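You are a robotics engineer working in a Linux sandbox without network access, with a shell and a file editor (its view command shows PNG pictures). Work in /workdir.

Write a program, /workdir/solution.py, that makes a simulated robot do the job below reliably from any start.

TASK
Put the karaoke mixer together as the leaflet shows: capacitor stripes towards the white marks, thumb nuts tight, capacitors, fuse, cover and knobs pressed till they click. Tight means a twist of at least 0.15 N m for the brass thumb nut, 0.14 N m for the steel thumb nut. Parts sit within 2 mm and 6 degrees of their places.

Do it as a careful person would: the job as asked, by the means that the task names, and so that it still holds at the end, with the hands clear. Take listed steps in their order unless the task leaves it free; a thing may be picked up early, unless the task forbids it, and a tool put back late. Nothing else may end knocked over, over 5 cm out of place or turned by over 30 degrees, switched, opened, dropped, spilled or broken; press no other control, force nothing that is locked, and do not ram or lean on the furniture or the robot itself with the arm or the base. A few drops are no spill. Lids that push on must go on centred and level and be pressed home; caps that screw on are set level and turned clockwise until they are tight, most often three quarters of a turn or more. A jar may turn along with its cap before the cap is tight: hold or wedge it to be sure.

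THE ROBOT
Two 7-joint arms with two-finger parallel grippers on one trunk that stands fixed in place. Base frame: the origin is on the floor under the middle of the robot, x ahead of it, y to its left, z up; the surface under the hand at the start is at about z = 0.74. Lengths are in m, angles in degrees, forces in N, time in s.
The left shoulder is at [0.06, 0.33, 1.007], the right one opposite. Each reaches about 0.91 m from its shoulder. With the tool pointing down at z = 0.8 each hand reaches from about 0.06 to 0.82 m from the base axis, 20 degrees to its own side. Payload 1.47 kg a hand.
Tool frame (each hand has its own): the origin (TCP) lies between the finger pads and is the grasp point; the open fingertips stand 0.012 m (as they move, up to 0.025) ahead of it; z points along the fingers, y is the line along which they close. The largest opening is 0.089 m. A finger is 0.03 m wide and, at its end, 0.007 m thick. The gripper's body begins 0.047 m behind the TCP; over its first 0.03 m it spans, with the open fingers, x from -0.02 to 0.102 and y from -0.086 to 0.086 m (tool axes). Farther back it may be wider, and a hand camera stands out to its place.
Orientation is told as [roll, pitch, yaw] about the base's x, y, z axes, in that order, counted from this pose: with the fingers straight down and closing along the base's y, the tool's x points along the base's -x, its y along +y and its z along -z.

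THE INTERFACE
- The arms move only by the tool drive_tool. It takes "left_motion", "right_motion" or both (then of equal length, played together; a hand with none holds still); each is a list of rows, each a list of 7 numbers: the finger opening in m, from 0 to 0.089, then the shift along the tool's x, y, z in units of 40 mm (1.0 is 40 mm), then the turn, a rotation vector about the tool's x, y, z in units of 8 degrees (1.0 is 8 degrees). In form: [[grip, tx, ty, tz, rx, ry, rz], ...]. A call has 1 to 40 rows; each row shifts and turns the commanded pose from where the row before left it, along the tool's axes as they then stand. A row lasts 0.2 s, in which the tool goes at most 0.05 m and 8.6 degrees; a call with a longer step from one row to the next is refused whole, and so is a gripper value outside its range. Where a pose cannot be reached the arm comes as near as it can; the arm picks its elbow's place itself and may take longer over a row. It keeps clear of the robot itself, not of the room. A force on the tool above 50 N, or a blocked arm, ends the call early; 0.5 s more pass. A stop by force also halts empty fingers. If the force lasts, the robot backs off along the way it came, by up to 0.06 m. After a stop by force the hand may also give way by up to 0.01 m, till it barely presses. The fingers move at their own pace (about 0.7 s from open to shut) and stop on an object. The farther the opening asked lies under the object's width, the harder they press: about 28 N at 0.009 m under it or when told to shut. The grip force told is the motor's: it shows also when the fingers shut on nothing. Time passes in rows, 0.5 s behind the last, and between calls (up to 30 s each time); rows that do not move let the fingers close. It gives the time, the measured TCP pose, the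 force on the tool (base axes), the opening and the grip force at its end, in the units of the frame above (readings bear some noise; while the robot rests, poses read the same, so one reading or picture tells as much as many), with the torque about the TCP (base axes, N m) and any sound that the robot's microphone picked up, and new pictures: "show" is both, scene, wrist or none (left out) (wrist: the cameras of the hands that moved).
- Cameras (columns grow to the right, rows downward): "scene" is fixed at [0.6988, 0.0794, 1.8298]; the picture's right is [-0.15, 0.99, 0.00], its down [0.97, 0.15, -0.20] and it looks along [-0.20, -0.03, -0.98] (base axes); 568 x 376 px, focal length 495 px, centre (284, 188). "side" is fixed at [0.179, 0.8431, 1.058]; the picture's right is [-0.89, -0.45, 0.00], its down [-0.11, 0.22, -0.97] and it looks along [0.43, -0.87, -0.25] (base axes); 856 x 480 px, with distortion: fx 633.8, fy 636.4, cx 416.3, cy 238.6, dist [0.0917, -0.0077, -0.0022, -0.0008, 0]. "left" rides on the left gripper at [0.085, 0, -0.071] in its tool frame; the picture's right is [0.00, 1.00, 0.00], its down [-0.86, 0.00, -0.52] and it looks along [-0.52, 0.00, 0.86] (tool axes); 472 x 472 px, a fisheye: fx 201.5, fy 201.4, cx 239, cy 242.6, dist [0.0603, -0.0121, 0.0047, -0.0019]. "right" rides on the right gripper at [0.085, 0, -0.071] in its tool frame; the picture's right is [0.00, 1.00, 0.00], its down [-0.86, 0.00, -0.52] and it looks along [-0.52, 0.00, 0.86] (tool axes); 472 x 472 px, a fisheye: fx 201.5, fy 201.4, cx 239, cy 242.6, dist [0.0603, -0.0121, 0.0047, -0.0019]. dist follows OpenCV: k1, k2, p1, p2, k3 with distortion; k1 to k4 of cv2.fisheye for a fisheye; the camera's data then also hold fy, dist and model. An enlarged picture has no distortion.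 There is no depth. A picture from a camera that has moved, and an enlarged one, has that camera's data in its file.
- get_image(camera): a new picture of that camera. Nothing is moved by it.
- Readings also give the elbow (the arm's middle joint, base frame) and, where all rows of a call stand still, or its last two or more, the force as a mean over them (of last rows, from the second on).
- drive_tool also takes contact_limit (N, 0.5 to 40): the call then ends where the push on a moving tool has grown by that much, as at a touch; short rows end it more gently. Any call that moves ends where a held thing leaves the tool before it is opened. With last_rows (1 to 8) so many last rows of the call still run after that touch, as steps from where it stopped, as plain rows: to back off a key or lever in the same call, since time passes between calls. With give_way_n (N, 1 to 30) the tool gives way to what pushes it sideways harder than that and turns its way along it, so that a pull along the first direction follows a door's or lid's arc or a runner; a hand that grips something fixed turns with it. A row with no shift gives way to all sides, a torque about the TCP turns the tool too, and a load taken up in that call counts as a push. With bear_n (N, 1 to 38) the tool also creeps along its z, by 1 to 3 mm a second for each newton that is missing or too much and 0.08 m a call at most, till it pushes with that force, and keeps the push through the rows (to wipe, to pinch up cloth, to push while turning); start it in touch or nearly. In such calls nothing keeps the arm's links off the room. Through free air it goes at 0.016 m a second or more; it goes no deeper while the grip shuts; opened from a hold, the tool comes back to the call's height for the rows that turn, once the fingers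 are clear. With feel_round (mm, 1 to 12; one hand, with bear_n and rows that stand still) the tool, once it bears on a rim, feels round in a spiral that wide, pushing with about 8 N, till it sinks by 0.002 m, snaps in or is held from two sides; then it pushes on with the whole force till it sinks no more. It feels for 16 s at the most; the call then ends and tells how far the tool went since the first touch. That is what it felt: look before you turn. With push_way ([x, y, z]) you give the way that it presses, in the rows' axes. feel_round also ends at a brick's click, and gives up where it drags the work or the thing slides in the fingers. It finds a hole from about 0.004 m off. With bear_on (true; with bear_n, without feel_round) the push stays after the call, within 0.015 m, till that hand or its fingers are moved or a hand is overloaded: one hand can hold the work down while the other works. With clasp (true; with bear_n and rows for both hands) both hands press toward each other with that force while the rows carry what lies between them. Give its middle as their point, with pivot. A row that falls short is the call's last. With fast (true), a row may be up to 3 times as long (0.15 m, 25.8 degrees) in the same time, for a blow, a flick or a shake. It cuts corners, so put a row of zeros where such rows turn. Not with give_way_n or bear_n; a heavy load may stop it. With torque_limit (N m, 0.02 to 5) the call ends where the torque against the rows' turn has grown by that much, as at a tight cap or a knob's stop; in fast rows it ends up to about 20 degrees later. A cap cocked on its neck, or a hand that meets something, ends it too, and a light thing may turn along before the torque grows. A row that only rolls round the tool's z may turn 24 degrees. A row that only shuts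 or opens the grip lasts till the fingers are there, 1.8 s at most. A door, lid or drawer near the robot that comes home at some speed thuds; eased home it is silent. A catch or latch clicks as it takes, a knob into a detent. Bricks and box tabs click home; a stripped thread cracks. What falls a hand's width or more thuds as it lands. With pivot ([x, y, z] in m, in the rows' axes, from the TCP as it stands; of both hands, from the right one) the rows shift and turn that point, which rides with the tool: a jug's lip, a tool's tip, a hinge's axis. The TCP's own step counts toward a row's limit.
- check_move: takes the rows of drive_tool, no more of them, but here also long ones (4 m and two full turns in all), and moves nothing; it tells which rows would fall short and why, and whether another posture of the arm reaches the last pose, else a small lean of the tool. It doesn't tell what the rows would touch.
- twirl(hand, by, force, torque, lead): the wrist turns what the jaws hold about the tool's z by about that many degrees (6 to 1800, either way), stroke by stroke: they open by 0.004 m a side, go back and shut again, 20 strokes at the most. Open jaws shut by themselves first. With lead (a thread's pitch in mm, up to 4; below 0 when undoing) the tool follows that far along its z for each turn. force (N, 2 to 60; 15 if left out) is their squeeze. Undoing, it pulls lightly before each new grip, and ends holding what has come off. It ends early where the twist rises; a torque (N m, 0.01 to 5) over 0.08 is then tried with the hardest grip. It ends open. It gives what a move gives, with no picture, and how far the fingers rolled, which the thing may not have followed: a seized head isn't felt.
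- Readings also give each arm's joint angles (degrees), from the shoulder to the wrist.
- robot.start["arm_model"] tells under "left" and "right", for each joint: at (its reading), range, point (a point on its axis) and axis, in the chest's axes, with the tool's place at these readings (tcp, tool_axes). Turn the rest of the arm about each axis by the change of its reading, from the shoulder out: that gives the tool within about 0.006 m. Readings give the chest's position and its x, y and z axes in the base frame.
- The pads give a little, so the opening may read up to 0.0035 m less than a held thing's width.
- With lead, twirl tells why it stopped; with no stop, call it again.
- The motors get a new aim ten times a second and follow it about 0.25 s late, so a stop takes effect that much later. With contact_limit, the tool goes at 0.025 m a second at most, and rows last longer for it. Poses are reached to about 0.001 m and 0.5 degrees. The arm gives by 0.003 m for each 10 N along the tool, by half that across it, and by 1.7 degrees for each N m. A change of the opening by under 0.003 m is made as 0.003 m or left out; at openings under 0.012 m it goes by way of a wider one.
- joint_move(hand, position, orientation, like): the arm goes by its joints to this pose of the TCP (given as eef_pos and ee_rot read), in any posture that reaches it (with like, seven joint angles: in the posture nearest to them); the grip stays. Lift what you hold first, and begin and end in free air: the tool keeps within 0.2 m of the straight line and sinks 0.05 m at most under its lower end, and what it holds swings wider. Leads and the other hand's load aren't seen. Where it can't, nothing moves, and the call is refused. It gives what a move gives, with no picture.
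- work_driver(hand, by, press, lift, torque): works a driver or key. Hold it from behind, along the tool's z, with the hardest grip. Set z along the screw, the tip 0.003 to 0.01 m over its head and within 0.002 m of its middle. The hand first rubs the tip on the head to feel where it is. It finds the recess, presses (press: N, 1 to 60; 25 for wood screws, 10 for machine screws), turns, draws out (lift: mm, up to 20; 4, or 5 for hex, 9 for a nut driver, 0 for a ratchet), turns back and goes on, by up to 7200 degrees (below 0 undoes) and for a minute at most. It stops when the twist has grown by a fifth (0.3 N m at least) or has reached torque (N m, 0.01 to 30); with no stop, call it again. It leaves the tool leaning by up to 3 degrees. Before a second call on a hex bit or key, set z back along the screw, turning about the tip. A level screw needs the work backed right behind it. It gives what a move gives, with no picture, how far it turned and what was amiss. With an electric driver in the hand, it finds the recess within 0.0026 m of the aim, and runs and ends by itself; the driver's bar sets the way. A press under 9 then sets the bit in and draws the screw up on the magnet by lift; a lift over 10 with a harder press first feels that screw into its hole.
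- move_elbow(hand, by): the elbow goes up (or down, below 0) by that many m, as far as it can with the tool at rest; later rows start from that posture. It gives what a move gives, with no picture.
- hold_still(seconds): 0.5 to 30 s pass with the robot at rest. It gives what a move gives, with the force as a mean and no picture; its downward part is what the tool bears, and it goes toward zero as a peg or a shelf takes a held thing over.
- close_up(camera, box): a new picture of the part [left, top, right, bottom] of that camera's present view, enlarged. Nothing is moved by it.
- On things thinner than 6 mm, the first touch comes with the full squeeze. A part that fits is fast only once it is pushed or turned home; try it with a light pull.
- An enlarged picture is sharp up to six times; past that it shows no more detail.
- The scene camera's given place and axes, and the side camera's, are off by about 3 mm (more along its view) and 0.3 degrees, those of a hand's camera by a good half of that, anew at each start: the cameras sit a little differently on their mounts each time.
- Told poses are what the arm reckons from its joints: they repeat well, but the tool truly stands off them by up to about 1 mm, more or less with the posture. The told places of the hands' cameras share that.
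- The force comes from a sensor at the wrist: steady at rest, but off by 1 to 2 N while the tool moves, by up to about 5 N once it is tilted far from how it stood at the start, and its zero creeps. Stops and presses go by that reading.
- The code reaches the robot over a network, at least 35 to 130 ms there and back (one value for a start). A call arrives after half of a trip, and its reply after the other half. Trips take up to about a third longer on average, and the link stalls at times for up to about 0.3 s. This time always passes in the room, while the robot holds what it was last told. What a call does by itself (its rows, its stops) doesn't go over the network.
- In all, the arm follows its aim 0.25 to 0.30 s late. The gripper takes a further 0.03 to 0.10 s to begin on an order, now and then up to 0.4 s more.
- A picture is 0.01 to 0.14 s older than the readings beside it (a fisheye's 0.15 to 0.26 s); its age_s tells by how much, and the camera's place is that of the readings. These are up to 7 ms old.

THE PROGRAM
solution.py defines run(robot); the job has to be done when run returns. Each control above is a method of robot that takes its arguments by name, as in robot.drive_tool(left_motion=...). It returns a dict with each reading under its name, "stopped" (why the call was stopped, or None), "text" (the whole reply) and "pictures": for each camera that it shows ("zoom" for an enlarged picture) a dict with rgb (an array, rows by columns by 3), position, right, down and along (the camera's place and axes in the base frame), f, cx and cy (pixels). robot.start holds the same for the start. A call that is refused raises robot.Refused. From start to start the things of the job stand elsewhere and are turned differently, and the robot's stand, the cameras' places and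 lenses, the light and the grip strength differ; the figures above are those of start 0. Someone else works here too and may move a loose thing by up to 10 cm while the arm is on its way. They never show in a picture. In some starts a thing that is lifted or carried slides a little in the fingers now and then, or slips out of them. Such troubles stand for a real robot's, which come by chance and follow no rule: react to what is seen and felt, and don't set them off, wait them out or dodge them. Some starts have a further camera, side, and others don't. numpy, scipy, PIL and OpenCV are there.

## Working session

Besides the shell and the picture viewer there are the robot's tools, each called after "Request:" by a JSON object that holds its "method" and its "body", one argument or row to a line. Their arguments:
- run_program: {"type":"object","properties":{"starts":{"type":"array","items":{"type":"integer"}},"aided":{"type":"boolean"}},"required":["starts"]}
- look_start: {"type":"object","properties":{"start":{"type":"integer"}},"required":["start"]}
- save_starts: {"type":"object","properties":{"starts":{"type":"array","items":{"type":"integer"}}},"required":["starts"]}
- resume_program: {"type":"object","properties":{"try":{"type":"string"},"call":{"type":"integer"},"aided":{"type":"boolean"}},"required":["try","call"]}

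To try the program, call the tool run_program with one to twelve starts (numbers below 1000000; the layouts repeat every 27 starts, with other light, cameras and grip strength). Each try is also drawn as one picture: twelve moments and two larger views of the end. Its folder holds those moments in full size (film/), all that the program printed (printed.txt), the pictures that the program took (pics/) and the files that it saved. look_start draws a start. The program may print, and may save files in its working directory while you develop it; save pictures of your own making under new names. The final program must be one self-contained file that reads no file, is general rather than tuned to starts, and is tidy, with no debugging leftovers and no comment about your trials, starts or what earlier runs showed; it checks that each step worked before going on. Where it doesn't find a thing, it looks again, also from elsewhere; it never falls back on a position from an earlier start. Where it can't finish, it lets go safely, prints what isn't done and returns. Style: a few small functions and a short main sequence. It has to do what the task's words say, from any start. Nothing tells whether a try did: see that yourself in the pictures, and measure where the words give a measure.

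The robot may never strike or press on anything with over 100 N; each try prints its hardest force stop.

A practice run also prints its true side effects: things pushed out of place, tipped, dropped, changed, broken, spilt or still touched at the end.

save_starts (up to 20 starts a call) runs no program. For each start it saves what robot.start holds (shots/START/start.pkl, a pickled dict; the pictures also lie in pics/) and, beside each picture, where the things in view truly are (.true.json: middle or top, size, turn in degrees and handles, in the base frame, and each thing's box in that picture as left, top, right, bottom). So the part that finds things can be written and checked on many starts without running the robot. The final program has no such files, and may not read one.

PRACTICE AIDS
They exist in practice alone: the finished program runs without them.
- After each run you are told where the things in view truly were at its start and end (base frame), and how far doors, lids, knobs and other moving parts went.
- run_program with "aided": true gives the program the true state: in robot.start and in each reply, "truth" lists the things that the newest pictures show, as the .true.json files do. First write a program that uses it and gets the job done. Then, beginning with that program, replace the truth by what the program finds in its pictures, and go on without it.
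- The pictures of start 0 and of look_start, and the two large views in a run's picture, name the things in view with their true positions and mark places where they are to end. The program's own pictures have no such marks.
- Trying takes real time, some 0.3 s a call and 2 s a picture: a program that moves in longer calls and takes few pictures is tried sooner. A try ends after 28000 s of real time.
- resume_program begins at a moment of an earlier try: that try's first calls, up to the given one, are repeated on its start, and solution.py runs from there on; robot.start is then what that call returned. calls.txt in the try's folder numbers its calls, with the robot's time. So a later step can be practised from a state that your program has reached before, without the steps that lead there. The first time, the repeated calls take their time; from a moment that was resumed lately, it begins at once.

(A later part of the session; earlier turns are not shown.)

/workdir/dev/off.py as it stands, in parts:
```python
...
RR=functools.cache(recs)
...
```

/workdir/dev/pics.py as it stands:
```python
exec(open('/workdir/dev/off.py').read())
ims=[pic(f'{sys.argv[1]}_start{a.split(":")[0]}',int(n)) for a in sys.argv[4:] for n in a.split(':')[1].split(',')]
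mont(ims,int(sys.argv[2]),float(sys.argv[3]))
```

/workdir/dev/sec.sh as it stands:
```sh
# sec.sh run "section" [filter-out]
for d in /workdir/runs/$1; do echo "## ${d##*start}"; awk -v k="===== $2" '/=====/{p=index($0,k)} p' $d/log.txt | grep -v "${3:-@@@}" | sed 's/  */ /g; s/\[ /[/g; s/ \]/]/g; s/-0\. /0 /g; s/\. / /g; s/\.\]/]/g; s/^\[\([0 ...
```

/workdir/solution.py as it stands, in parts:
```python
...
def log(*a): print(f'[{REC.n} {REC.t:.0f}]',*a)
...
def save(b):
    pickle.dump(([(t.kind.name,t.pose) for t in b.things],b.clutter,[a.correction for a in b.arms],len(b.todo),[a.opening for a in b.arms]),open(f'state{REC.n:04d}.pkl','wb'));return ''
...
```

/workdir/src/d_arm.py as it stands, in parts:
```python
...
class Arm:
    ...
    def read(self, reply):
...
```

Request:
{"method": "run_program", "body": {
  "starts": [131,132,133,134,135,136,137,138],
  "aided": true
}}

```text
start 131: the program ran to its end; ended at 1159 s after 502 calls; force stops 0; side effects: none; picture: runs/018_start131/film.png
truly, at the start (base frame, m): mixer chassis middle [0.598, -0.162, 0.764], turned -88.0 degrees; ring transformer middle [0.627, 0.056, 0.752], turned -119.0 degrees; clamp disc middle [0.712, 0.255, 0.743], turned 26.0 degrees; black heat sink middle [0.495, -0.3, 0.758], turned 73.0 degrees; brown tone board middle [0.541, 0.084, 0.754], turned -94.0 degrees; radio module middle [0.79, -0.391, 0.748], turned 2.0 degrees; blue face plate middle [0.71, 0.02, 0.753], turned -90.0 degrees; brass thumb nut middle [0.802, 0.246, 0.745], turned 54.0 degrees; blue capacitor middle [0.646, -0.349, 0.756], turned -162.0 degrees; blue capacitor middle [0.558, -0.378, 0.756], turned -130.0 degrees; red fuse middle [0.604, -0.5, 0.743], turned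 -75.0 degrees; steel thumb nut middle [0.614, 0.135, 0.745], turned 11.0 degrees; steel thumb nut middle [0.716, 0.194, 0.745], turned -109.0 degrees; black knob middle [0.592, -0.45, 0.748], turned 127.0 degrees; black knob middle [0.586, -0.54, 0.748], turned 74.0 degrees; black knob middle [0.476, -0.518, 0.748], turned -125.0 degrees
truly, at the end (base frame, m): mixer chassis middle [0.59, -0.172, 0.764], turned -86.0 degrees; ring transformer middle [0.617, -0.089, 0.759], turned -134.0 degrees; clamp disc middle [0.617, -0.089, 0.774], turned -16.0 degrees; black heat sink middle [0.629, -0.251, 0.769], turned 94.0 degrees; brown tone board middle [0.557, -0.174, 0.771], turned -86.0 degrees; radio module middle [0.552, -0.112, 0.766], turned -86.0 degrees; blue face plate middle [0.557, -0.175, 0.76], turned -86.0 degrees; brass thumb nut middle [0.617, -0.089, 0.783], turned -114.0 degrees; blue capacitor middle [0.621, -0.143, 0.767], turned -87.0 degrees; blue capacitor middle [0.624, -0.177, 0.767], turned -87.0 degrees; red fuse middle [0.626, -0.21, 0.764], turned 94.0 degrees; steel thumb nut middle [0.565, -0.275, 0.779], turned -86.0 degrees; steel thumb nut middle [0.55, -0.074, 0.779], turned -79.0 degrees; black knob middle [0.559, -0.21, 0.783], turned -119.0 degrees; black knob middle [0.555, -0.154, 0.783], turned 44.0 degrees; black knob middle [0.557, -0.182, 0.783], turned -26.0 degrees

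start 132: the program ran to its end; ended at 1079 s after 451 calls; force stops 0; side effects: none; picture: runs/018_start132/film.png
truly, at the start (base frame, m): mixer chassis middle [0.567, 0.001, 0.764], turned -90.0 degrees; ring transformer middle [0.697, -0.061, 0.752], turned -66.0 degrees; clamp disc middle [0.596, 0.168, 0.743], turned 53.0 degrees; black heat sink middle [0.677, -0.157, 0.758], turned -157.0 degrees; brown tone board middle [0.481, 0.268, 0.754], turned -89.0 degrees; radio module middle [0.744, -0.327, 0.748], turned 75.0 degrees; blue face plate middle [0.699, 0.147, 0.753], turned -92.0 degrees; brass thumb nut middle [0.672, 0.406, 0.745], turned -135.0 degrees; blue capacitor middle [0.626, -0.318, 0.756], turned -169.0 degrees; blue capacitor middle [0.572, -0.315, 0.756], turned -18.0 degrees; red fuse middle [0.505, -0.366, 0.743], turned -127.0 degrees; steel thumb nut middle [0.55, 0.335, 0.745], turned -18.0 degrees; steel thumb nut middle [0.798, 0.298, 0.745], turned -80.0 degrees; black knob middle [0.501, -0.172, 0.748], turned -38.0 degrees; black knob middle [0.561, -0.177, 0.748], turned 13.0 degrees; black knob middle [0.476, -0.25, 0.748], turned -65.0 degrees
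truly, at the end (base frame, m): mixer chassis middle [0.566, 0.001, 0.764], turned -90.0 degrees; ring transformer middle [0.6, 0.082, 0.759], turned -80.0 degrees; clamp disc middle [0.6, 0.082, 0.774], turned 156.0 degrees; black heat sink middle [0.598, -0.081, 0.769], turned -90.0 degrees; brown tone board middle [0.533, 0.001, 0.771], turned -90.0 degrees; radio module middle [0.533, 0.063, 0.766], turned -90.0 degrees; blue face plate middle [0.534, 0.001, 0.76], turned -90.0 degrees; brass thumb nut middle [0.6, 0.082, 0.783], turned -165.0 degrees; blue capacitor middle [0.599, 0.027, 0.767], turned -91.0 degrees; blue capacitor middle [0.599, -0.007, 0.767], turned -90.0 degrees; red fuse middle [0.598, -0.04, 0.764], turned 89.0 degrees; steel thumb nut middle [0.533, -0.1, 0.779], turned -101.0 degrees; steel thumb nut middle [0.534, 0.102, 0.779], turned -98.0 degrees; black knob middle [0.532, -0.007, 0.783], turned -23.0 degrees; black knob middle [0.532, -0.035, 0.783], turned 16.0 degrees; black knob middle [0.533, 0.021, 0.783], turned 8.0 degrees

start 133: the program ran to its end; ended at 1122 s after 473 calls; force stops 0; side effects: none; picture: runs/018_start133/film.png
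truly, at the start (base frame, m): mixer chassis middle [0.574, -0.008, 0.764], turned -92.0 degrees; ring transformer middle [0.798, 0.379, 0.752], turned -54.0 degrees; clamp disc middle [0.601, 0.455, 0.743], turned 136.0 degrees; black heat sink middle [0.47, -0.003, 0.758], turned -78.0 degrees; brown tone board middle [0.5, 0.282, 0.754], turned -99.0 degrees; radio module middle [0.776, -0.311, 0.748], turned 122.0 degrees; blue face plate middle [0.71, 0.17, 0.753], turned -90.0 degrees; brass thumb nut middle [0.62, 0.313, 0.745], turned 23.0 degrees; blue capacitor middle [0.473, 0.094, 0.756], turned -127.0 degrees; blue capacitor middle [0.482, -0.16, 0.756], turned -38.0 degrees; red fuse middle [0.479, -0.093, 0.743], turned -78.0 degrees; steel thumb nut middle [0.623, 0.247, 0.745], turned -158.0 degrees; steel thumb nut middle [0.633, 0.187, 0.745], turned 78.0 degrees; black knob middle [0.574, -0.268, 0.748], turned -170.0 degrees; black knob middle [0.619, -0.259, 0.748], turned -78.0 degrees; black knob middle [0.473, -0.204, 0.748], turned 83.0 degrees
truly, at the end (base frame, m): mixer chassis middle [0.573, -0.008, 0.764], turned -92.0 degrees; ring transformer middle [0.61, 0.071, 0.759], turned -131.0 degrees; clamp disc middle [0.609, 0.072, 0.774], turned 72.0 degrees; black heat sink middle [0.603, -0.092, 0.769], turned -92.0 degrees; brown tone board middle [0.54, -0.008, 0.771], turned -92.0 degrees; radio module middle [0.542, 0.055, 0.766], turned -93.0 degrees; blue face plate middle [0.54, -0.007, 0.76], turned -92.0 degrees; brass thumb nut middle [0.609, 0.071, 0.783], turned 3.0 degrees; blue capacitor middle [0.606, -0.018, 0.767], turned -92.0 degrees; blue capacitor middle [0.607, 0.016, 0.767], turned -93.0 degrees; red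 fuse middle [0.605, -0.051, 0.764], turned 88.0 degrees; steel thumb nut middle [0.544, 0.094, 0.779], turned 123.0 degrees; steel thumb nut middle [0.537, -0.108, 0.779], turned 33.0 degrees; black knob middle [0.539, -0.016, 0.783], turned -145.0 degrees; black knob middle [0.538, -0.044, 0.783], turned -76.0 degrees; black knob middle [0.541, 0.012, 0.783], turned 125.0 degrees

start 134: the program ran to its end; ended at 1117 s after 461 calls; force stops 0; side effects: none; picture: runs/018_start134/film.png
truly, at the start (base frame, m): mixer chassis middle [0.639, 0.034, 0.764], turned -87.0 degrees; ring transformer middle [0.874, 0.321, 0.752], turned 154.0 degrees; clamp disc middle [0.536, 0.198, 0.743], turned -49.0 degrees; black heat sink middle [0.575, -0.133, 0.758], turned -48.0 degrees; brown tone board middle [0.697, 0.426, 0.754], turned -97.0 degrees; radio module middle [0.567, -0.198, 0.748], turned -84.0 degrees; blue face plate middle [0.76, 0.17, 0.753], turned -90.0 degrees; brass thumb nut middle [0.541, 0.28, 0.745], turned -133.0 degrees; blue capacitor middle [0.557, -0.332, 0.756], turned -100.0 degrees; blue capacitor middle [0.523, 0.015, 0.756], turned 154.0 degrees; red fuse middle [0.531, 0.064, 0.743], turned -65.0 degrees; steel thumb nut middle [0.6, 0.191, 0.745], turned -92.0 degrees; steel thumb nut middle [0.682, 0.197, 0.745], turned -79.0 degrees; black knob middle [0.684, -0.215, 0.748], turned -132.0 degrees; black knob middle [0.625, -0.212, 0.748], turned -136.0 degrees; black knob middle [0.537, -0.086, 0.748], turned -100.0 degrees
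truly, at the end (base frame, m): mixer chassis middle [0.64, 0.034, 0.764], turned -87.0 degrees; ring transformer middle [0.669, 0.117, 0.759], turned 128.0 degrees; clamp disc middle [0.669, 0.117, 0.774], turned -46.0 degrees; black heat sink middle [0.677, -0.045, 0.769], turned 93.0 degrees; brown tone board middle [0.606, 0.032, 0.771], turned -87.0 degrees; radio module middle [0.603, 0.094, 0.766], turned -87.0 degrees; blue face plate middle [0.606, 0.033, 0.76], turned -87.0 degrees; brass thumb nut middle [0.668, 0.117, 0.783], turned -160.0 degrees; blue capacitor middle [0.673, 0.028, 0.767], turned -87.0 degrees; blue capacitor middle [0.671, 0.062, 0.767], turned -87.0 degrees; red fuse middle [0.675, -0.005, 0.764], turned 92.0 degrees; steel thumb nut middle [0.601, 0.133, 0.779], turned -47.0 degrees; steel thumb nut middle [0.612, -0.068, 0.779], turned -91.0 degrees; black knob middle [0.607, 0.024, 0.783], turned -111.0 degrees; black knob middle [0.608, -0.004, 0.783], turned -133.0 degrees; black knob middle [0.605, 0.052, 0.783], turned -117.0 degrees

start 135: the program ran to its end; ended at 1166 s after 479 calls; force stops 0; side effects: none; picture: runs/018_start135/film.png
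truly, at the start (base frame, m): mixer chassis middle [0.537, 0.003, 0.764], turned -89.0 degrees; ring transformer middle [0.46, 0.196, 0.752], turned 7.0 degrees; clamp disc middle [0.732, 0.359, 0.743], turned 162.0 degrees; black heat sink middle [0.459, -0.221, 0.758], turned 151.0 degrees; brown tone board middle [0.584, 0.315, 0.754], turned -2.0 degrees; radio module middle [0.428, -0.036, 0.748], turned 115.0 degrees; blue face plate middle [0.66, 0.12, 0.753], turned -90.0 degrees; brass thumb nut middle [0.742, 0.273, 0.745], turned 149.0 degrees; blue capacitor middle [0.546, -0.268, 0.756], turned -174.0 degrees; blue capacitor middle [0.484, -0.382, 0.756], turned 118.0 degrees; red fuse middle [0.453, -0.164, 0.743], turned 178.0 degrees; steel thumb nut middle [0.603, 0.251, 0.745], turned 81.0 degrees; steel thumb nut middle [0.582, 0.422, 0.745], turned -164.0 degrees; black knob middle [0.542, -0.44, 0.748], turned -32.0 degrees; black knob middle [0.587, -0.153, 0.748], turned -158.0 degrees; black knob middle [0.549, -0.223, 0.748], turned -90.0 degrees
truly, at the end (base frame, m): mixer chassis middle [0.529, 0.004, 0.764], turned -84.0 degrees; ring transformer middle [0.554, 0.088, 0.759], turned -6.0 degrees; clamp disc middle [0.554, 0.088, 0.774], turned 170.0 degrees; black heat sink middle [0.569, -0.074, 0.769], turned -84.0 degrees; brown tone board middle [0.495, 0.0, 0.771], turned -84.0 degrees; radio module middle [0.489, 0.062, 0.766], turned -84.0 degrees; blue face plate middle [0.496, 0.001, 0.76], turned -84.0 degrees; brass thumb nut middle [0.554, 0.088, 0.783], turned -128.0 degrees; blue capacitor middle [0.563, 0.0, 0.767], turned -85.0 degrees; blue capacitor middle [0.559, 0.033, 0.767], turned -82.0 degrees; red fuse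 middle [0.566, -0.033, 0.764], turned -84.0 degrees; steel thumb nut middle [0.506, -0.099, 0.779], turned -7.0 degrees; steel thumb nut middle [0.486, 0.102, 0.779], turned -173.0 degrees; black knob middle [0.493, 0.02, 0.783], turned -54.0 degrees; black knob middle [0.499, -0.035, 0.783], turned -73.0 degrees; black knob middle [0.496, -0.008, 0.783], turned -13.0 degrees

start 136: the program ran to its end; ended at 1135 s after 483 calls; force stops 0; side effects: none; picture: runs/018_start136/film.png
truly, at the start (base frame, m): mixer chassis middle [0.645, -0.085, 0.764], turned -89.0 degrees; ring transformer middle [0.631, 0.084, 0.752], turned -97.0 degrees; clamp disc middle [0.675, 0.203, 0.743], turned -124.0 degrees; black heat sink middle [0.616, -0.246, 0.758], turned 77.0 degrees; brown tone board middle [0.537, 0.192, 0.754], turned -94.0 degrees; radio module middle [0.694, -0.362, 0.748], turned -135.0 degrees; blue face plate middle [0.76, 0.07, 0.753], turned -90.0 degrees; brass thumb nut middle [0.798, 0.278, 0.745], turned -169.0 degrees; blue capacitor middle [0.525, -0.064, 0.756], turned -140.0 degrees; blue capacitor middle [0.535, -0.182, 0.756], turned 47.0 degrees; red fuse middle [0.597, -0.307, 0.743], turned -4.0 degrees; steel thumb nut middle [0.721, 0.288, 0.745], turned 143.0 degrees; steel thumb nut middle [0.695, 0.098, 0.745], turned 162.0 degrees; black knob middle [0.629, -0.445, 0.748], turned 172.0 degrees; black knob middle [0.524, 0.031, 0.748], turned -27.0 degrees; black knob middle [0.704, -0.269, 0.748], turned -100.0 degrees
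truly, at the end (base frame, m): mixer chassis middle [0.645, -0.083, 0.764], turned -89.0 degrees; ring transformer middle [0.677, -0.003, 0.759], turned -37.0 degrees; clamp disc middle [0.677, -0.002, 0.774], turned -121.0 degrees; black heat sink middle [0.679, -0.164, 0.769], turned 90.0 degrees; brown tone board middle [0.611, -0.083, 0.771], turned -89.0 degrees; radio module middle [0.61, -0.021, 0.766], turned -89.0 degrees; blue face plate middle [0.612, -0.084, 0.76], turned -89.0 degrees; brass thumb nut middle [0.677, -0.002, 0.783], turned 153.0 degrees; blue capacitor middle [0.678, -0.057, 0.767], turned -90.0 degrees; blue capacitor middle [0.678, -0.091, 0.767], turned -88.0 degrees; red fuse middle [0.679, -0.124, 0.764], turned 91.0 degrees; steel thumb nut middle [0.613, -0.185, 0.779], turned 21.0 degrees; steel thumb nut middle [0.611, 0.017, 0.779], turned -156.0 degrees; black knob middle [0.611, -0.091, 0.783], turned -101.0 degrees; black knob middle [0.611, -0.063, 0.783], turned -112.0 degrees; black knob middle [0.612, -0.119, 0.783], turned -15.0 degrees

start 137: the program ran to its end; ended at 1140 s after 493 calls; force stops 0; side effects: none; picture: runs/018_start137/film.png
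truly, at the start (base frame, m): mixer chassis middle [0.638, -0.04, 0.764], turned -95.0 degrees; ring transformer middle [0.658, 0.179, 0.752], turned 118.0 degrees; clamp disc middle [0.728, 0.399, 0.743], turned -149.0 degrees; black heat sink middle [0.778, -0.363, 0.758], turned -36.0 degrees; brown tone board middle [0.561, 0.237, 0.754], turned 83.0 degrees; radio module middle [0.642, -0.406, 0.748], turned 95.0 degrees; blue face plate middle [0.76, 0.12, 0.753], turned -90.0 degrees; brass thumb nut middle [0.713, 0.271, 0.745], turned -7.0 degrees; blue capacitor middle [0.537, -0.408, 0.756], turned 148.0 degrees; blue capacitor middle [0.623, -0.204, 0.756], turned -84.0 degrees; red fuse middle [0.595, -0.244, 0.743], turned 126.0 degrees; steel thumb nut middle [0.64, 0.341, 0.745], turned -24.0 degrees; steel thumb nut middle [0.874, 0.247, 0.745], turned 100.0 degrees; black knob middle [0.686, -0.21, 0.748], turned 121.0 degrees; black knob middle [0.725, -0.318, 0.748], turned -169.0 degrees; black knob middle [0.546, -0.246, 0.748], turned 32.0 degrees
truly, at the end (base frame, m): mixer chassis middle [0.639, -0.04, 0.764], turned -95.0 degrees; ring transformer middle [0.678, 0.037, 0.759], turned 143.0 degrees; clamp disc middle [0.678, 0.038, 0.774], turned -155.0 degrees; black heat sink middle [0.664, -0.124, 0.769], turned -95.0 degrees; brown tone board middle [0.605, -0.037, 0.771], turned -95.0 degrees; radio module middle [0.61, 0.025, 0.766], turned -95.0 degrees; blue face plate middle [0.605, -0.037, 0.76], turned -95.0 degrees; brass thumb nut middle [0.678, 0.038, 0.783], turned -30.0 degrees; blue capacitor middle [0.671, -0.051, 0.767], turned -97.0 degrees; blue capacitor middle [0.674, -0.017, 0.767], turned -96.0 degrees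; red fuse middle [0.668, -0.083, 0.764], turned 85.0 degrees; steel thumb nut middle [0.597, -0.138, 0.779], turned -168.0 degrees; steel thumb nut middle [0.614, 0.064, 0.779], turned 87.0 degrees; black knob middle [0.604, -0.045, 0.783], turned 151.0 degrees; black knob middle [0.607, -0.017, 0.783], turned 161.0 degrees; black knob middle [0.602, -0.073, 0.783], turned 115.0 degrees

start 138: the program ran to its end; ended at 1219 s after 525 calls; force stops 0; side effects: none; picture: runs/018_start138/film.png
truly, at the start (base frame, m): mixer chassis middle [0.588, -0.101, 0.764], turned -93.0 degrees; ring transformer middle [0.6, 0.269, 0.752], turned -135.0 degrees; clamp disc middle [0.781, 0.151, 0.743], turned 174.0 degrees; black heat sink middle [0.475, -0.134, 0.758], turned -83.0 degrees; brown tone board middle [0.513, 0.22, 0.754], turned -89.0 degrees; radio module middle [0.584, -0.31, 0.748], turned 20.0 degrees; blue face plate middle [0.71, 0.061, 0.753], turned -89.0 degrees; brass thumb nut middle [0.594, 0.156, 0.745], turned -140.0 degrees; blue capacitor middle [0.609, -0.431, 0.756], turned -83.0 degrees; blue capacitor middle [0.654, -0.247, 0.756], turned 17.0 degrees; red fuse middle [0.703, -0.375, 0.743], turned 4.0 degrees; steel thumb nut middle [0.834, 0.229, 0.745], turned -107.0 degrees; steel thumb nut middle [0.521, 0.366, 0.745], turned -1.0 degrees; black knob middle [0.763, -0.417, 0.748], turned -79.0 degrees; black knob middle [0.757, -0.356, 0.748], turned 77.0 degrees; black knob middle [0.606, -0.259, 0.748], turned -75.0 degrees
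truly, at the end (base frame, m): mixer chassis middle [0.58, -0.102, 0.764], turned -89.0 degrees; ring transformer middle [0.612, -0.02, 0.759], turned -167.0 degrees; clamp disc middle [0.612, -0.02, 0.774], turned 25.0 degrees; black heat sink middle [0.615, -0.183, 0.769], turned -89.0 degrees; brown tone board middle [0.547, -0.102, 0.771], turned -89.0 degrees; radio module middle [0.545, -0.04, 0.766], turned -89.0 degrees; blue face plate middle [0.547, -0.103, 0.76], turned -89.0 degrees; brass thumb nut middle [0.612, -0.02, 0.783], turned 9.0 degrees; blue capacitor middle [0.614, -0.109, 0.767], turned -87.0 degrees; blue capacitor middle [0.613, -0.075, 0.767], turned -89.0 degrees; red fuse middle [0.614, -0.142, 0.764], turned 91.0 degrees; steel thumb nut middle [0.545, -0.001, 0.779], turned 89.0 degrees; steel thumb nut middle [0.55, -0.203, 0.779], turned -19.0 degrees; black knob middle [0.546, -0.082, 0.783], turned -71.0 degrees; black knob middle [0.547, -0.11, 0.783], turned -16.0 degrees; black knob middle [0.548, -0.138, 0.783], turned 109.0 degrees
```

```bash
cd /workdir; for d in runs/018*; do echo "## $d"; grep -h "SETBACK\|END\|top press\|missing\|Not done\|together\|Error\|Cannot\|thud\|crack" $d/log.txt | cut -c1-140; done
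```

```text
## runs/018_start131
[48 88] missing [] 
[217 498] SETBACK the fingers did not close on it
[225 508] SETBACK the heat sink is not where it was seen
[502 1159] END 0
The mixer is put together.
## runs/018_start132
[49 89] missing [] 
[314 752] SETBACK the steel thumb nut is not where it was seen
[451 1079] END 0
The mixer is put together.
## runs/018_start133
[48 89] missing [] 
[73 149] SETBACK the fingers did not close on it
[81 162] SETBACK the clamp disc is not where it was seen
[258 540] SETBACK the mixer is not where it was seen
[473 1122] END 0
The mixer is put together.
## runs/018_start134
[49 91] missing [] 
[316 768] SETBACK the fingers did not close on it
[324 782] SETBACK the steel thumb nut is not where it was seen
[461 1117] END 0
The mixer is put together.
## runs/018_start135
[48 87] missing [] 
[181 452] SETBACK the mixer is not where it was seen
[333 818] SETBACK the fingers did not close on it
[341 832] SETBACK the steel thumb nut is not where it was seen
[479 1166] END 0
The mixer is put together.
## runs/018_start136
[50 90] missing [] 
[453 1088] SETBACK the cover left the fingers
[483 1135] END 0
The mixer is put together.
## runs/018_start137
[50 90] missing [] 
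[258 544] SETBACK the fingers did not close on it
[268 560] SETBACK the fingers did not close on it
[278 571] SETBACK the fingers did not close on it
[493 1140] END 0
The mixer is put together.
## runs/018_start138
[49 87] missing [] 
[92 183] SETBACK the mixer is not where it was seen
[295 616] SETBACK the fingers did not close on it
[307 634] SETBACK the face plate left the fingers
[525 1220] END 0
The mixer is put together.
```

View /workdir/runs/018_start131/film.png

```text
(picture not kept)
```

```bash
cd /workdir && cat > dev/final.sh <<'X'
cd /workdir; cat src/*.py | grep -v '^ *log(' > solution.py; python3 -m py_compile solution.py && grep -n 'REC\|log(\|save(' solution.py | grep -v 'np.log'; wc -l solution.py
X
cat > dev/stats.py <<'X'
import glob,re,collections,sys
import numpy as np
D=collections.defaultdict(list)
num=lambda s:[float(x) for x in re.findall(r'-?\d+\.?\d*(?:e-?\d+)?',s)]
for f in sorted(sum([glob.glob(f'/workdir/runs/{r}*/log.txt') for r in sys.argv[1:]],[])):
    k=None;prev=''
    for l in open(f):
        if '=====' in l:k=l.split('=====')[1].strip()
        if '   >' in l or 'elbow' in l or not l.startswith('['): continue
        t=l.split('] ',1)[1];v=num(t)
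        if t.startswith('inspect'):D[k,'insp'].append(v[0])
        if t.startswith('gripped'):D[k,'grip'].append(round(v[0]-v[1],1))
        if t.startswith('in hand'):D[k,'hx'].append(v[1]);D[k,'hscore'].append(v[-2])
        if t.startswith('mixer'):D[k,'mix'].append(v[0])
        if t.startswith('lowered') and prev.startswith('mixer'):D[k,'low'].append(v[2])
        if t.startswith('bore'):D[k,'feel' if 'feel' in t else 'push'].append(round(np.hypot(v[-3],v[-2])/max(v[-1],1),2))
        if t.startswith('SUNK'):D[k,'sunk'].append(v[3]);D[k,'clicks'].append(v[0]);D[k,'side'].append(round(np.hypot(v[1],v[2]),1))
        if t.startswith('CHECK'):D[k,'cz'].append(v[3]);D[k,'cyaw'].append(v[6]);D[k,'cscore'].append(v[-1])
        prev=t
for k in dict.fromkeys(a for a,b in D):
    print(k,' '.join(f'{b}({len(v)}) {min(v):g}/{np.median(v):.2g}/{max(v):g};' for (a,b),v in D.items() if a==k))
X
python3 dev/stats.py 018; for s in 133 135 138; do echo "# $s"; grep -B7 -A4 "mixer is not" runs/018_start$s/log.txt | grep -v elbow | cut -c1-130; done
```

```text
transformer insp(10) 0.62/0.68/0.78; grip(9) -1.6/-0.4/0; hx(8) -1.8/-0.45/0.3; hscore(8) 0.52/0.56/0.59; mix(17) 0.45/0.62/0.74; low(8) -0.3/0.6/37.7; push(3) 3/4.3/5.16; feel(3) 0.34/1.1/1.27; sunk(8) -0.7/0.15/0.9; clicks(8) 0/0/0; side(8) 0.4/0.55/14.2; cz(9) -0.4/0.9/9.5; cyaw(9) -0/0/-0; cscore(9) 0.51/0.6/0.65;
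clamp disc insp(11) 0.26/0.82/0.87; grip(10) -12.1/-0.05/0.1; hx(9) -0.6/0.2/0.9; hscore(9) 0.4/0.58/0.66; mix(17) 0.23/0.59/0.66; low(8) -0.4/0.3/14; sunk(8) -0.4/0.15/0.5; clicks(8) 0/0/0; side(8) 0/0.25/1.7; cz(8) -0.4/-0.05/1.1; cyaw(8) -0/0/-0; cscore(8) 0.45/0.58/0.64; push(1) 0.07/0.07/0.07;
brass thumb nut insp(10) 0.7/0.76/0.83; grip(10) -2.2/-1.6/-0.6; hx(8) -1/0.1/1.4; hscore(8) 0.61/0.67/0.77; mix(16) 0.53/0.61/0.68; low(8) 5.9/6.1/8.1; sunk(8) 5.9/6.1/8.1; clicks(8) 0/0/0; side(8) 0.2/0.35/0.7; cz(8) 0.2/0.4/0.9; cyaw(8) -0/0/-0; cscore(8) 0.69/0.71/0.75;
capacitor insp(17) 0.74/0.8/0.83; grip(16) -0.4/0/0.1; hx(16) -1.9/-0.4/1.3; hscore(16) 0.48/0.57/0.71; mix(32) 0.56/0.66/0.73; low(16) 5.9/7.6/8.5; push(16) 0.01/0.17/0.29; sunk(16) -7/-5.1/-2.6; clicks(16) 1/1/1; side(16) 0.1/0.65/1.1; cz(16) -0.2/0.4/0.9; cyaw(16) -2/0/1; cscore(16) 0.68/0.71/0.75;
fuse insp(12) 0.81/0.9/0.92; grip(12) -0.2/-0.2/0.2; hx(9) -1.8/-0.7/0.9; hscore(9) 0.47/0.64/0.79; mix(17) 0.2/0.59/0.65; low(8) 6.5/6.8/7.2; push(8) 0.13/0.18/0.23; sunk(8) -2.5/-0.25/0.4; clicks(8) 1/1/1; side(8) 0.4/0.6/1.1; cz(8) -0.2/0/0.3; cyaw(8) -1.3/-0.1/0.3; cscore(8) 0.58/0.6/0.62;
heat sink insp(11) 0.29/0.8/0.87; grip(9) -11.1/0/0; hx(8) -1.3/-0.3/0.5; hscore(8) 0.48/0.6/0.65; mix(16) 0.32/0.62/0.68; low(8) -0/4.2/6; sunk(8) -0.7/0.05/0.7; clicks(8) 0/0/0; side(8) 0.1/0.75/2.8; cz(8) 0.5/0.95/1.7; cyaw(8) -0.4/-0.1/0.2; cscore(8) 0.69/0.77/0.84; push(6) 0.13/0.24/0.39; feel(1) 0.53/0.53/0.53;
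tone board insp(8) 0.71/0.74/0.78; grip(8) -0.1/0/0; hx(8) -0.7/0.3/0.6; hscore(8) 0.62/0.69/0.71; mix(16) 0.59/0.64/0.69; low(8) -0.8/-0.2/0.2; sunk(8) -0.8/-0.2/0.2; clicks(8) 0/0/0; side(8) 0.4/0.6/1.1; cz(8) -0.6/-0.1/0.5; cyaw(8) -0.2/-0.05/0.1; cscore(8) 0.73/0.76/0.77;
radio module insp(10) 0.64/0.89/0.92; grip(10) -0.1/0/0.1; hx(9) -1.3/-0.4/1.4; hscore(9) 0.37/0.46/0.62; mix(17) 0.22/0.55/0.68; low(8) -0.2/0.2/3.9; sunk(8) -0.2/0/0.6; clicks(8) 0/0/0; side(8) 0.1/0.4/1.3; cz(8) -0.3/-0.15/0.6; cyaw(8) -0.4/0.15/0.5; cscore(8) 0.57/0.64/0.74; push(2) 0.06/0.15/0.23;
face plate insp(13) 0.77/0.81/0.87; grip(13) -8/0.3/1.7; hx(8) -0.2/0.6/1.4; hscore(8) 0.77/0.81/0.83; mix(16) 0.58/0.61/0.64; low(8) -0.5/0.1/13.1; sunk(8) -0.5/0.05/1; clicks(8) 0/0/0; side(8) 0.2/0.85/2.4; cz(8) -3.1/-0.35/0.1; cyaw(8) -0.3/0.1/0.3; cscore(8) 0.61/0.73/0.8; push(3) 0.06/0.15/1.07;
steel thumb nut insp(28) 0.26/0.75/0.81; grip(25) -10.8/-0.4/-0.4; hx(16) -1.4/-0.1/1.3; hscore(16) 0.39/0.58/0.71; mix(32) 0.49/0.57/0.62; low(16) 3.8/4.5/11; push(6) 0.29/0.39/0.48; sunk(16) 3.7/4.2/5.5; clicks(16) 0/0/0; side(16) 0.3/0.7/1.5; cz(16) -0.8/-0.1/1; cyaw(16) -0/0/-0; cscore(16) 0.41/0.47/0.55;
silver knob insp(8) 0.72/0.76/0.77; grip(8) -0.7/-0.55/-0.1; hx(8) -1.6/-0.4/1.9; hscore(8) 0.39/0.5/0.58; mix(16) 0.5/0.6/0.65; low(8) -0/0.65/7.8; push(8) 0.22/0.26/0.32; sunk(8) -5.9/-4.5/-1.4; clicks(8) 1/1/1; side(8) 0.1/0.6/1.5; cz(8) -0.9/0.15/0.3; cyaw(8) -0/0/-0; cscore(8) 0.68/0.69/0.7;
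black knob insp(24) 0.75/0.79/0.83; grip(24) -0.6/-0.2/-0.2; hx(24) -2.8/-0.2/1.8; hscore(24) 0.34/0.53/0.68; mix(48) 0.54/0.65/0.7; low(24) 0/6.2/7.8; push(24) 0.15/0.23/0.3; sunk(24) -6.3/-5/-2.4; clicks(24) 1/1/1; side(24) 0.1/1/1.7; cz(24) -0.6/0.2/1.1; cyaw(24) -0/0/-0; cscore(24) 0.76/0.8/0.84;
cover insp(9) 0.57/0.62/0.67; grip(9) 0/0.8/2.8; hx(8) -0.1/0.7/2.7; hscore(8) 0.62/0.69/0.73; mix(16) 0.34/0.47/0.6; low(8) 2/4.4/8.1; push(8) 0.15/0.26/0.42; sunk(8) -2.8/-0.35/1.1; clicks(8) 1/1/1; side(8) 0.1/0.5/3.2; cz(8) 2/2.3/2.8; cyaw(8) -0.4/-0.1/0.2; cscore(8) 0.73/0.77/0.8;
# 133
[245 516] at pick [-0.1  0.2  0.4]
[246 517] gripped 24.1 24
[251 527] in hand -0.5 [-0.4  0.   0. ] [ 0. -0.  0.] 0.53 24.1
[251 527] mixer 0.22 [-0.7 -0.4 -0. ] 0.0
[258 540] found chassis 0.45 [575.3  -8.3 740. ] -92
[258 540] SETBACK the mixer is not where it was seen
[262 555] lowered [ 0.1 -0.1 10.1]
[264 558] ===== radio module 
# 135
[174 438] in hand 0.0 [-0.1  0.   0. ] [ 0. -0. -0.] 0.47 18.8
[174 438] mixer 0.2 [ 0.2 -1.5  0. ] -0.1
[181 452] found chassis 0.58 [529.7   5.  740. ] -85
[181 452] SETBACK the mixer is not where it was seen
[185 464] lowered [-0.   0.9 10.1]
[187 467] ===== fuse 
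# 138
[79 162] at pick [ 0.   0.4 -1.1]
[80 163] gripped 18.1 18
[85 174] in hand 0.5 [0.3 0.  0. ] [-0. -0. -0.] 0.66 18.1
[85 174] mixer 0.23 [-0.6  0.5  0. ] 1.1
[92 183] found chassis 0.59 [580.2 -99.8 740. ] -89
[92 183] SETBACK the mixer is not where it was seen
[96 195] lowered [ 0.2 -0.  10. ]
[98 198] ===== clamp disc 
```

```bash
cd /workdir && sh dev/sec.sh '018_start13[158]' "transformer" "elbow"; sh dev/sec.sh '018_start13[78]' "face" "elbow";  sh dev/sec.sh '018_start136' "cover" "elbow"
```

```text
## 131
48 ===== transformer 
48 plan right 2.3 direct yaw -150 -163 lean [2 -3.5] 57
53 inspect transformer 0.69 [-1.1 0.1 0] -0.0
53 plan right 1.2 direct yaw -150 -163 lean [2 -3.5] 57
55 at pick [-0.1 -0.4 -0.5]
56 gripped 48.0 48
61 in hand 0.0 [0.2 0 -0] [0 0 -0] 0.58 48.0
61 mixer 0.66 [-0.6 0.2 -0] -0.1
63 lowered [0.5 0.2 37.2]
63 before [628.1 -81.1 820.6] [0.0, 0.4, -2.7]
64 bore 8 {} [625.4 -81.5 799.8] [3.6, 3.7, -1.2]
65 eased [625 -81.5 799.9] [3.1, 3.0, -2.0]
65 before [625 -81.5 799.9] [3.1, 3.0, -2.0]
66 > drive_tool the right tool went since the first touch: [-0.0071, -0.0051, -0.0003]
66 bore 8 {'feel_round': 3} [615 -87.3 783.6] [-0.5, -2.1, 6.3]
67 eased [614.9 -87.1 783.8] [3.1, -1.4, -2.0]
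67 SUNK 0 [-12.7 -5.8 0.4]
73 mixer 0.45 [-3.6 -4.9 0] 1.5
73 CHECK transformer 9.5 [0 0.1 9.5] [0 0 -0] 0.51
77 mixer 0.68 [-4 -3.2 -0] 1.0
77 CHECK transformer 1.0 [-0.1 0 1.2] [0 0 -0] 0.56
## 135
48 ===== transformer 
48 plan left 0.8 direct yaw 165 151 lean [0 -0] 57
51 inspect transformer 0.66 [-0.5 0.3 0] -0.0
51 plan left 0.0 direct yaw 165 151 lean [0 0] 57
53 at pick [0.2 -0.2 -0.2]
54 gripped 47.6 48
59 in hand -2.0 [-1.8 0 -0] [0 0 0] 0.56 47.6
59 mixer 0.59 [-0.1 -0.4 -0] 0.1
61 lowered [-0.5 0.5 37.7]
61 before [568.9 84.5 819.5] [0.0, -0.1, -2.2]
62 bore 8 {} [566 85.3 795.1] [2.6, -1.5, -2.7]
63 eased [566 85.3 795.1] [2.9, -2.0, -2.8]
63 before [566 85.3 795.1] [2.9, -2.0, -2.8]
64 > drive_tool the left tool went since the first touch: [-0.0083, -0.0003, -0.0004]
64 bore 8 {'feel_round': 3} [556 85.7 782] [1.7, -4.1, 3.5]
65 eased [555.4 86.4 782.3] [2.4, -3.8, -2.2]
65 SUNK 0 [-14 2.4 0.5]
71 mixer 0.61 [-6.4 -0.5 -0] 2.8
71 CHECK transformer 2.0 [0 0.1 2.2] [0 0 -0] 0.64
## 138
49 ===== transformer 
49 plan left 1.0 direct yaw -180 147 lean [0 -0] 57
52 inspect transformer 0.62 [0.1 -0.1 0] 0.0
52 plan left 0.1 direct yaw -180 147 lean [0 0] 57
54 at pick [0.4 0.1 -0.1]
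55 gripped 46.4 48
61 in hand -0.5 [-0.5 0 -0] [0 0 -0] 0.52 46.4
61 mixer 0.6 [-0.4 -0.4 0] 0.1
63 lowered [0.3 0.8 36.2]
63 before [624.8 -21.7 818.8] [0.4, 0.2, -2.4]
64 bore 8 {} [622.1 -20 795.4] [3.6, -2.3, -1.7]
65 eased [621.4 -19.8 795.2] [3.4, -1.7, -2.5]
65 before [621.4 -19.8 795.2] [3.4, -1.7, -2.5]
66 > drive_tool the left tool went since the first touch: [-0.0082, 0.0002, -0.0006]
66 bore 8 {'feel_round': 3} [611.5 -18.5 781.6] [-0.6, -6.3, 5.6]
67 eased [611.5 -16.8 781.9] [0.2, -4.5, -1.0]
67 SUNK 0 [-13 5.7 -0.7]
74 mixer 0.55 [-6.1 1 0] 2.5
74 CHECK transformer 2.0 [0 0.2 2] [0 0 -0] 0.59
## 137
249 ===== face plate 
249 plan left 18.5 direct yaw 90 85 lean [-4 -12] 89
255 inspect face plate 0.81 [-1.1 -1.3 0] -0.3
255 plan left 12.7 direct yaw 90 85 lean [-4.1 -12] 89
257 at pick [0.2 0.3 -0.5]
258 gripped 50.8 58
258 SETBACK the fingers did not close on it
261 ===== face plate 
261 plan left 14.3 direct yaw -90 -95 lean [-4.1 -12] 89
265 inspect face plate 0.82 [-0.7 -1.5 0] -0.1
265 plan left 12.3 direct yaw -90 -95 lean [-4 -8] 89
267 at pick [0.3 -0.2 0.3]
268 gripped 50.0 58
268 SETBACK the fingers did not close on it
271 ===== face plate 
271 plan left 20.3 direct yaw -90 -95 lean [-4 -8] 89
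275 inspect face plate 0.84 [-0.2 -1.1 0] -0.1
275 plan left 20.2 direct yaw -90 -95 lean [-4.1 -8] 89
277 at pick [0.7 0.3 -0.5]
278 gripped 50.4 58
278 SETBACK the fingers did not close on it
281 ===== face plate 
281 plan left 20.4 direct yaw 89 85 lean [-8.1 -7.9] 89
285 inspect face plate 0.8 [-0.5 -1.3 0] 0.7
285 plan left 19.3 direct yaw 90 85 lean [-8 -8] 89
287 at pick [0.1 0 0.2]
288 gripped 59.6 58
294 in hand 0.5 [1.4 2.1 -1.8] [-2.1 0.5 -0.2] 0.8 59.6
294 mixer 0.6 [0.1 -0.2 0] 0.2
296 lowered [-0.7 0.1 12.5]
296 before [604.6 -38.4 794.9] [-0.5, 0.3, -1.0]
297 bore 8 {} [603.4 -37.1 782] [-0.2, 0.4, 7.9]
298 eased [603.3 -37.1 782] [3.0, -1.3, -0.6]
298 SUNK 0 [-2 1.4 -0.4]
305 mixer 0.62 [-0.9 0.6 0] -0.3
305 CHECK face plate -3.5 [0 -0.1 -3.1] [0.1 0 0.2] 0.61
## 138
287 ===== face plate 
287 plan left 14.7 direct yaw 91 91 lean [-3.9 -4.1] 89
292 inspect face plate 0.83 [1.3 -0.1 0] -0.1
292 plan left 16.5 direct yaw 91 91 lean [-3.9 -8.1] 89
294 at pick [0.1 0.2 0.2]
295 gripped 50.7 58
295 SETBACK the fingers did not close on it
298 ===== face plate 
298 plan left 18.3 direct yaw -89 -89 lean [-3.9 -8.1] 89
302 inspect face plate 0.77 [-1.3 -2.6 0] 0.9
302 plan left 15.0 direct yaw -88 -89 lean [-3.9 -4.1] 89
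304 at pick [-0.8 -0.5 0]
305 gripped 58.3 58
307 > drive_tool stopped in row 2 (left hand): the held thing left the tool; the commanded pose is now the measured one
307 SETBACK the face plate left the fingers
312 found face plate 0.81 [684.3 56 740] -91
312 ===== face plate 
312 plan left 5.7 direct yaw -91 -89 lean [-4 0] 67
316 inspect face plate 0.78 [0.9 -0.4 0] 0.0
316 plan left 4.9 direct yaw -91 -89 lean [-4 0] 67
318 at pick [-0.1 0.4 -0.2]
319 gripped 58.0 58
325 in hand 0.0 [1.1 -0.5 -0.5] [0.4 -0.4 -0.3] 0.81 58.0
325 mixer 0.6 [0.1 0.6 0] -0.0
327 lowered [0.8 0.3 0.1]
327 SUNK 0 [0.8 0.3 0.1]
334 mixer 0.58 [0.8 -0.1 0] -0.1
334 CHECK face plate 0.0 [0.2 -0.1 -0.3] [0 -0.2 -0] 0.8
## 136
445 ===== cover 
445 plan right 9.7 direct yaw -90 -89 lean [0.1 -8] 89
449 inspect cover 0.6 [0.7 -1.3 0] -0.0
449 plan right 9.4 direct yaw -90 -89 lean [0 -8] 89
451 at pick [0.2 0.1 -0.1]
452 gripped 59.7 58
453 > drive_tool stopped in row 6 (right hand): the held thing left the tool; the commanded pose is now the measured one
453 SETBACK the cover left the fingers
457 found cover 0.75 [760.8 -246.8 740] -270
457 ===== cover 
457 plan right 9.6 direct yaw 90 91 lean [0.1 -8] 79
461 inspect cover 0.58 [-1.3 -1.3 0] 0.1
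461 plan right 7.8 direct yaw 90 91 lean [0.1 -8] 67
463 at pick [0.1 0.6 -0.4]
464 gripped 59.7 58
470 in hand 0.5 [0.7 0 -1.2] [1.3 0.3 0.3] 0.68 59.7
470 mixer 0.58 [-0.7 0.4 -0] -0.1
472 lowered [0.5 0.5 6.9]
472 before [677 -80.4 807.7] [0.8, 0.8, -1.2]
473 > drive_tool heard: snap
473 bore 26 {} [676 -81 802] [-4.0, -0.8, 24.6]
474 eased [676 -80.9 801.9] [1.1, 1.4, 1.5]
474 SUNK 1 [-0.5 0 1.1]
481 mixer 0.35 [-0.5 0.4 0] 0.2
481 CHECK cover 2.0 [-0.1 0 2] [0 -0.2 -0.1] 0.76
483 END 0
The mixer is put together.
```

```bash
cd /workdir && python3 dev/pics.py 018 3 0.8 133:251 135:174 138:85 133:250 135:173 138:84
```

```text
(no output)
```

View /workdir/pics/m.png

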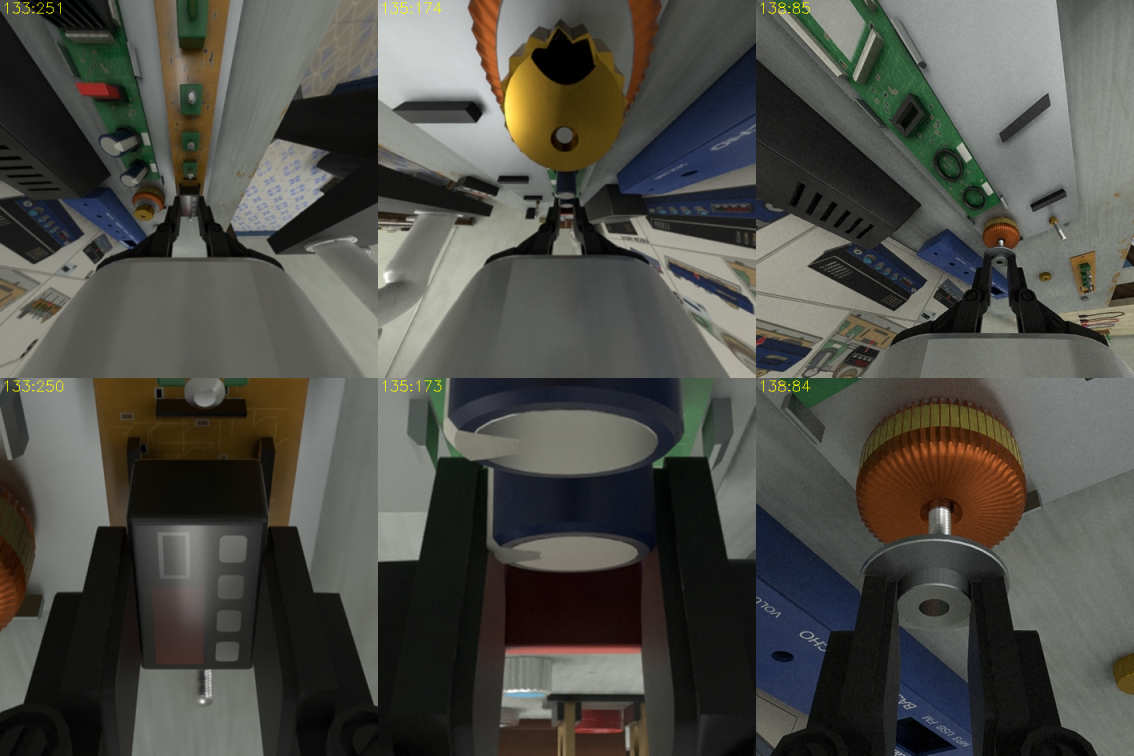

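```bash
cd /workdir && python3 - <<'X'
exec(open('dev/off.py').read())
L=[]
for s in (133,135,138):
    for i,(n,k,r) in enumerate(RR(f'018_start{s}')):
        if n=='close_up':
            p=r['pictures']['zoom'];b=k['box'];L.append((p['f'],s,i,b,p['rgb'].shape[:2],p['cx'],p['cy'],round(max(np.hypot(x-239,y-242) for x in b[::2] for y in b[1::2]))))
L.sort()
for l in L[:14]+L[14:120:12]:print(l)
X
grep -h "CHECK cover" runs/018*/log.txt | cut -c1-60; python3 dev/pics.py 018 3 0.8 136:479,480,481 132:446,447,448
```

```text
(110.0, 133, 139, [100, 41, 429, 363], (472, 472), 235.8, 235.8, 277)
(110.0, 133, 251, [86, 37, 428, 366], (472, 472), 235.8, 235.8, 279)
(110.0, 133, 276, [82, 44, 416, 366], (472, 472), 235.8, 235.8, 266)
(110.0, 135, 174, [88, 34, 430, 361], (472, 472), 235.8, 235.8, 282)
(110.0, 135, 200, [87, 35, 429, 363], (472, 472), 235.8, 235.8, 281)
(110.0, 135, 210, [90, 31, 432, 354], (472, 472), 235.8, 235.8, 286)
(110.0, 135, 222, [86, 36, 428, 365], (472, 472), 235.8, 235.8, 280)
(110.0, 135, 310, [89, 32, 431, 356], (472, 472), 235.8, 235.8, 285)
(110.0, 138, 155, [99, 42, 429, 363], (472, 472), 235.8, 235.8, 276)
(110.0, 138, 279, [82, 44, 417, 367], (472, 472), 235.8, 235.8, 266)
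(141.8, 138, 85, [79, 50, 378, 332], (472, 472), 304.0, 304.0, 250)
(146.4, 135, 232, [77, 53, 371, 331], (472, 472), 313.9, 313.9, 249)
(146.6, 138, 445, [107, 64, 420, 378], (472, 472), 157.4, 314.3, 254)
(148.0, 135, 401, [108, 57, 404, 344], (472, 472), 154.6, 317.1, 248)
(148.5, 133, 395, [110, 55, 408, 342], (472, 472), 153.3, 318.4, 252)
(155.1, 135, 465, [124, 51, 383, 285], (472, 472), 139.3, 332.4, 239)
(158.6, 133, 67, [188, 84, 433, 350], (472, 472), 131.8, 339.9, 250)
(168.6, 133, 384, [156, 33, 442, 309], (472, 472), 110.4, 361.3, 291)
(173.2, 133, 113, [187, 55, 440, 320], (472, 472), 100.3, 371.3, 275)
(175.9, 133, 102, [190, 53, 441, 315], (472, 472), 94.8, 376.9, 277)
(199.7, 133, 162, [56, 92, 331, 378], (472, 472), 332.4, 255.2, 237)
(257.0, 138, 522, [74, 98, 317, 349], (472, 472), 336.5, 284.1, 219)
(279.5, 133, 194, [177, 97, 403, 330], (472, 472), 112.9, 310.9, 219)
[500 1155] CHECK cover 3.0 [ 0.  -0.   2.7] [0.  0.2 0.2] 0.
[449 1074] CHECK cover 2.0 [-0.1 -0.1  2. ] [ 0.1 -0.1  0. ]
[471 1116] CHECK cover 2.5 [ 0.1 -0.3  2.3] [ 0.2  0.2 -0.1]
[459 1111] CHECK cover 2.5 [ 0.1 -0.4  2.5] [ 0.2  0.1 -0.1]
[477 1161] CHECK cover 2.5 [ 0.1 -0.   2.3] [ 0.   0.2 -0.2]
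[481 1127] CHECK cover 2.0 [-0.1  0.   2. ] [ 0.  -0.2 -0.1]
[491 1135] CHECK cover 3.0 [-0.2 -0.5  2.8] [ 0.3 -0.1 -0. ]
[522 1214] CHECK cover 2.5 [-0.1 -0.4  2.4] [ 0.3 -0.1 -0.4]Traceback (most recent call last):
  File "/workdir/dev/pics.py", line 2, in <module>
    ims=[pic(f'{sys.argv[1]}_start{a.split(":")[0]}',int(n)) for a in sys.argv[4:] for n in a.split(':')[1].split(',')]
         ~~~^^^^^^^^^^^^^^^^^^^^^^^^^^^^^^^^^^^^^^^^^^^^^^^^
  File "<string>", line 72, in pic
KeyError: 'zoom'
```

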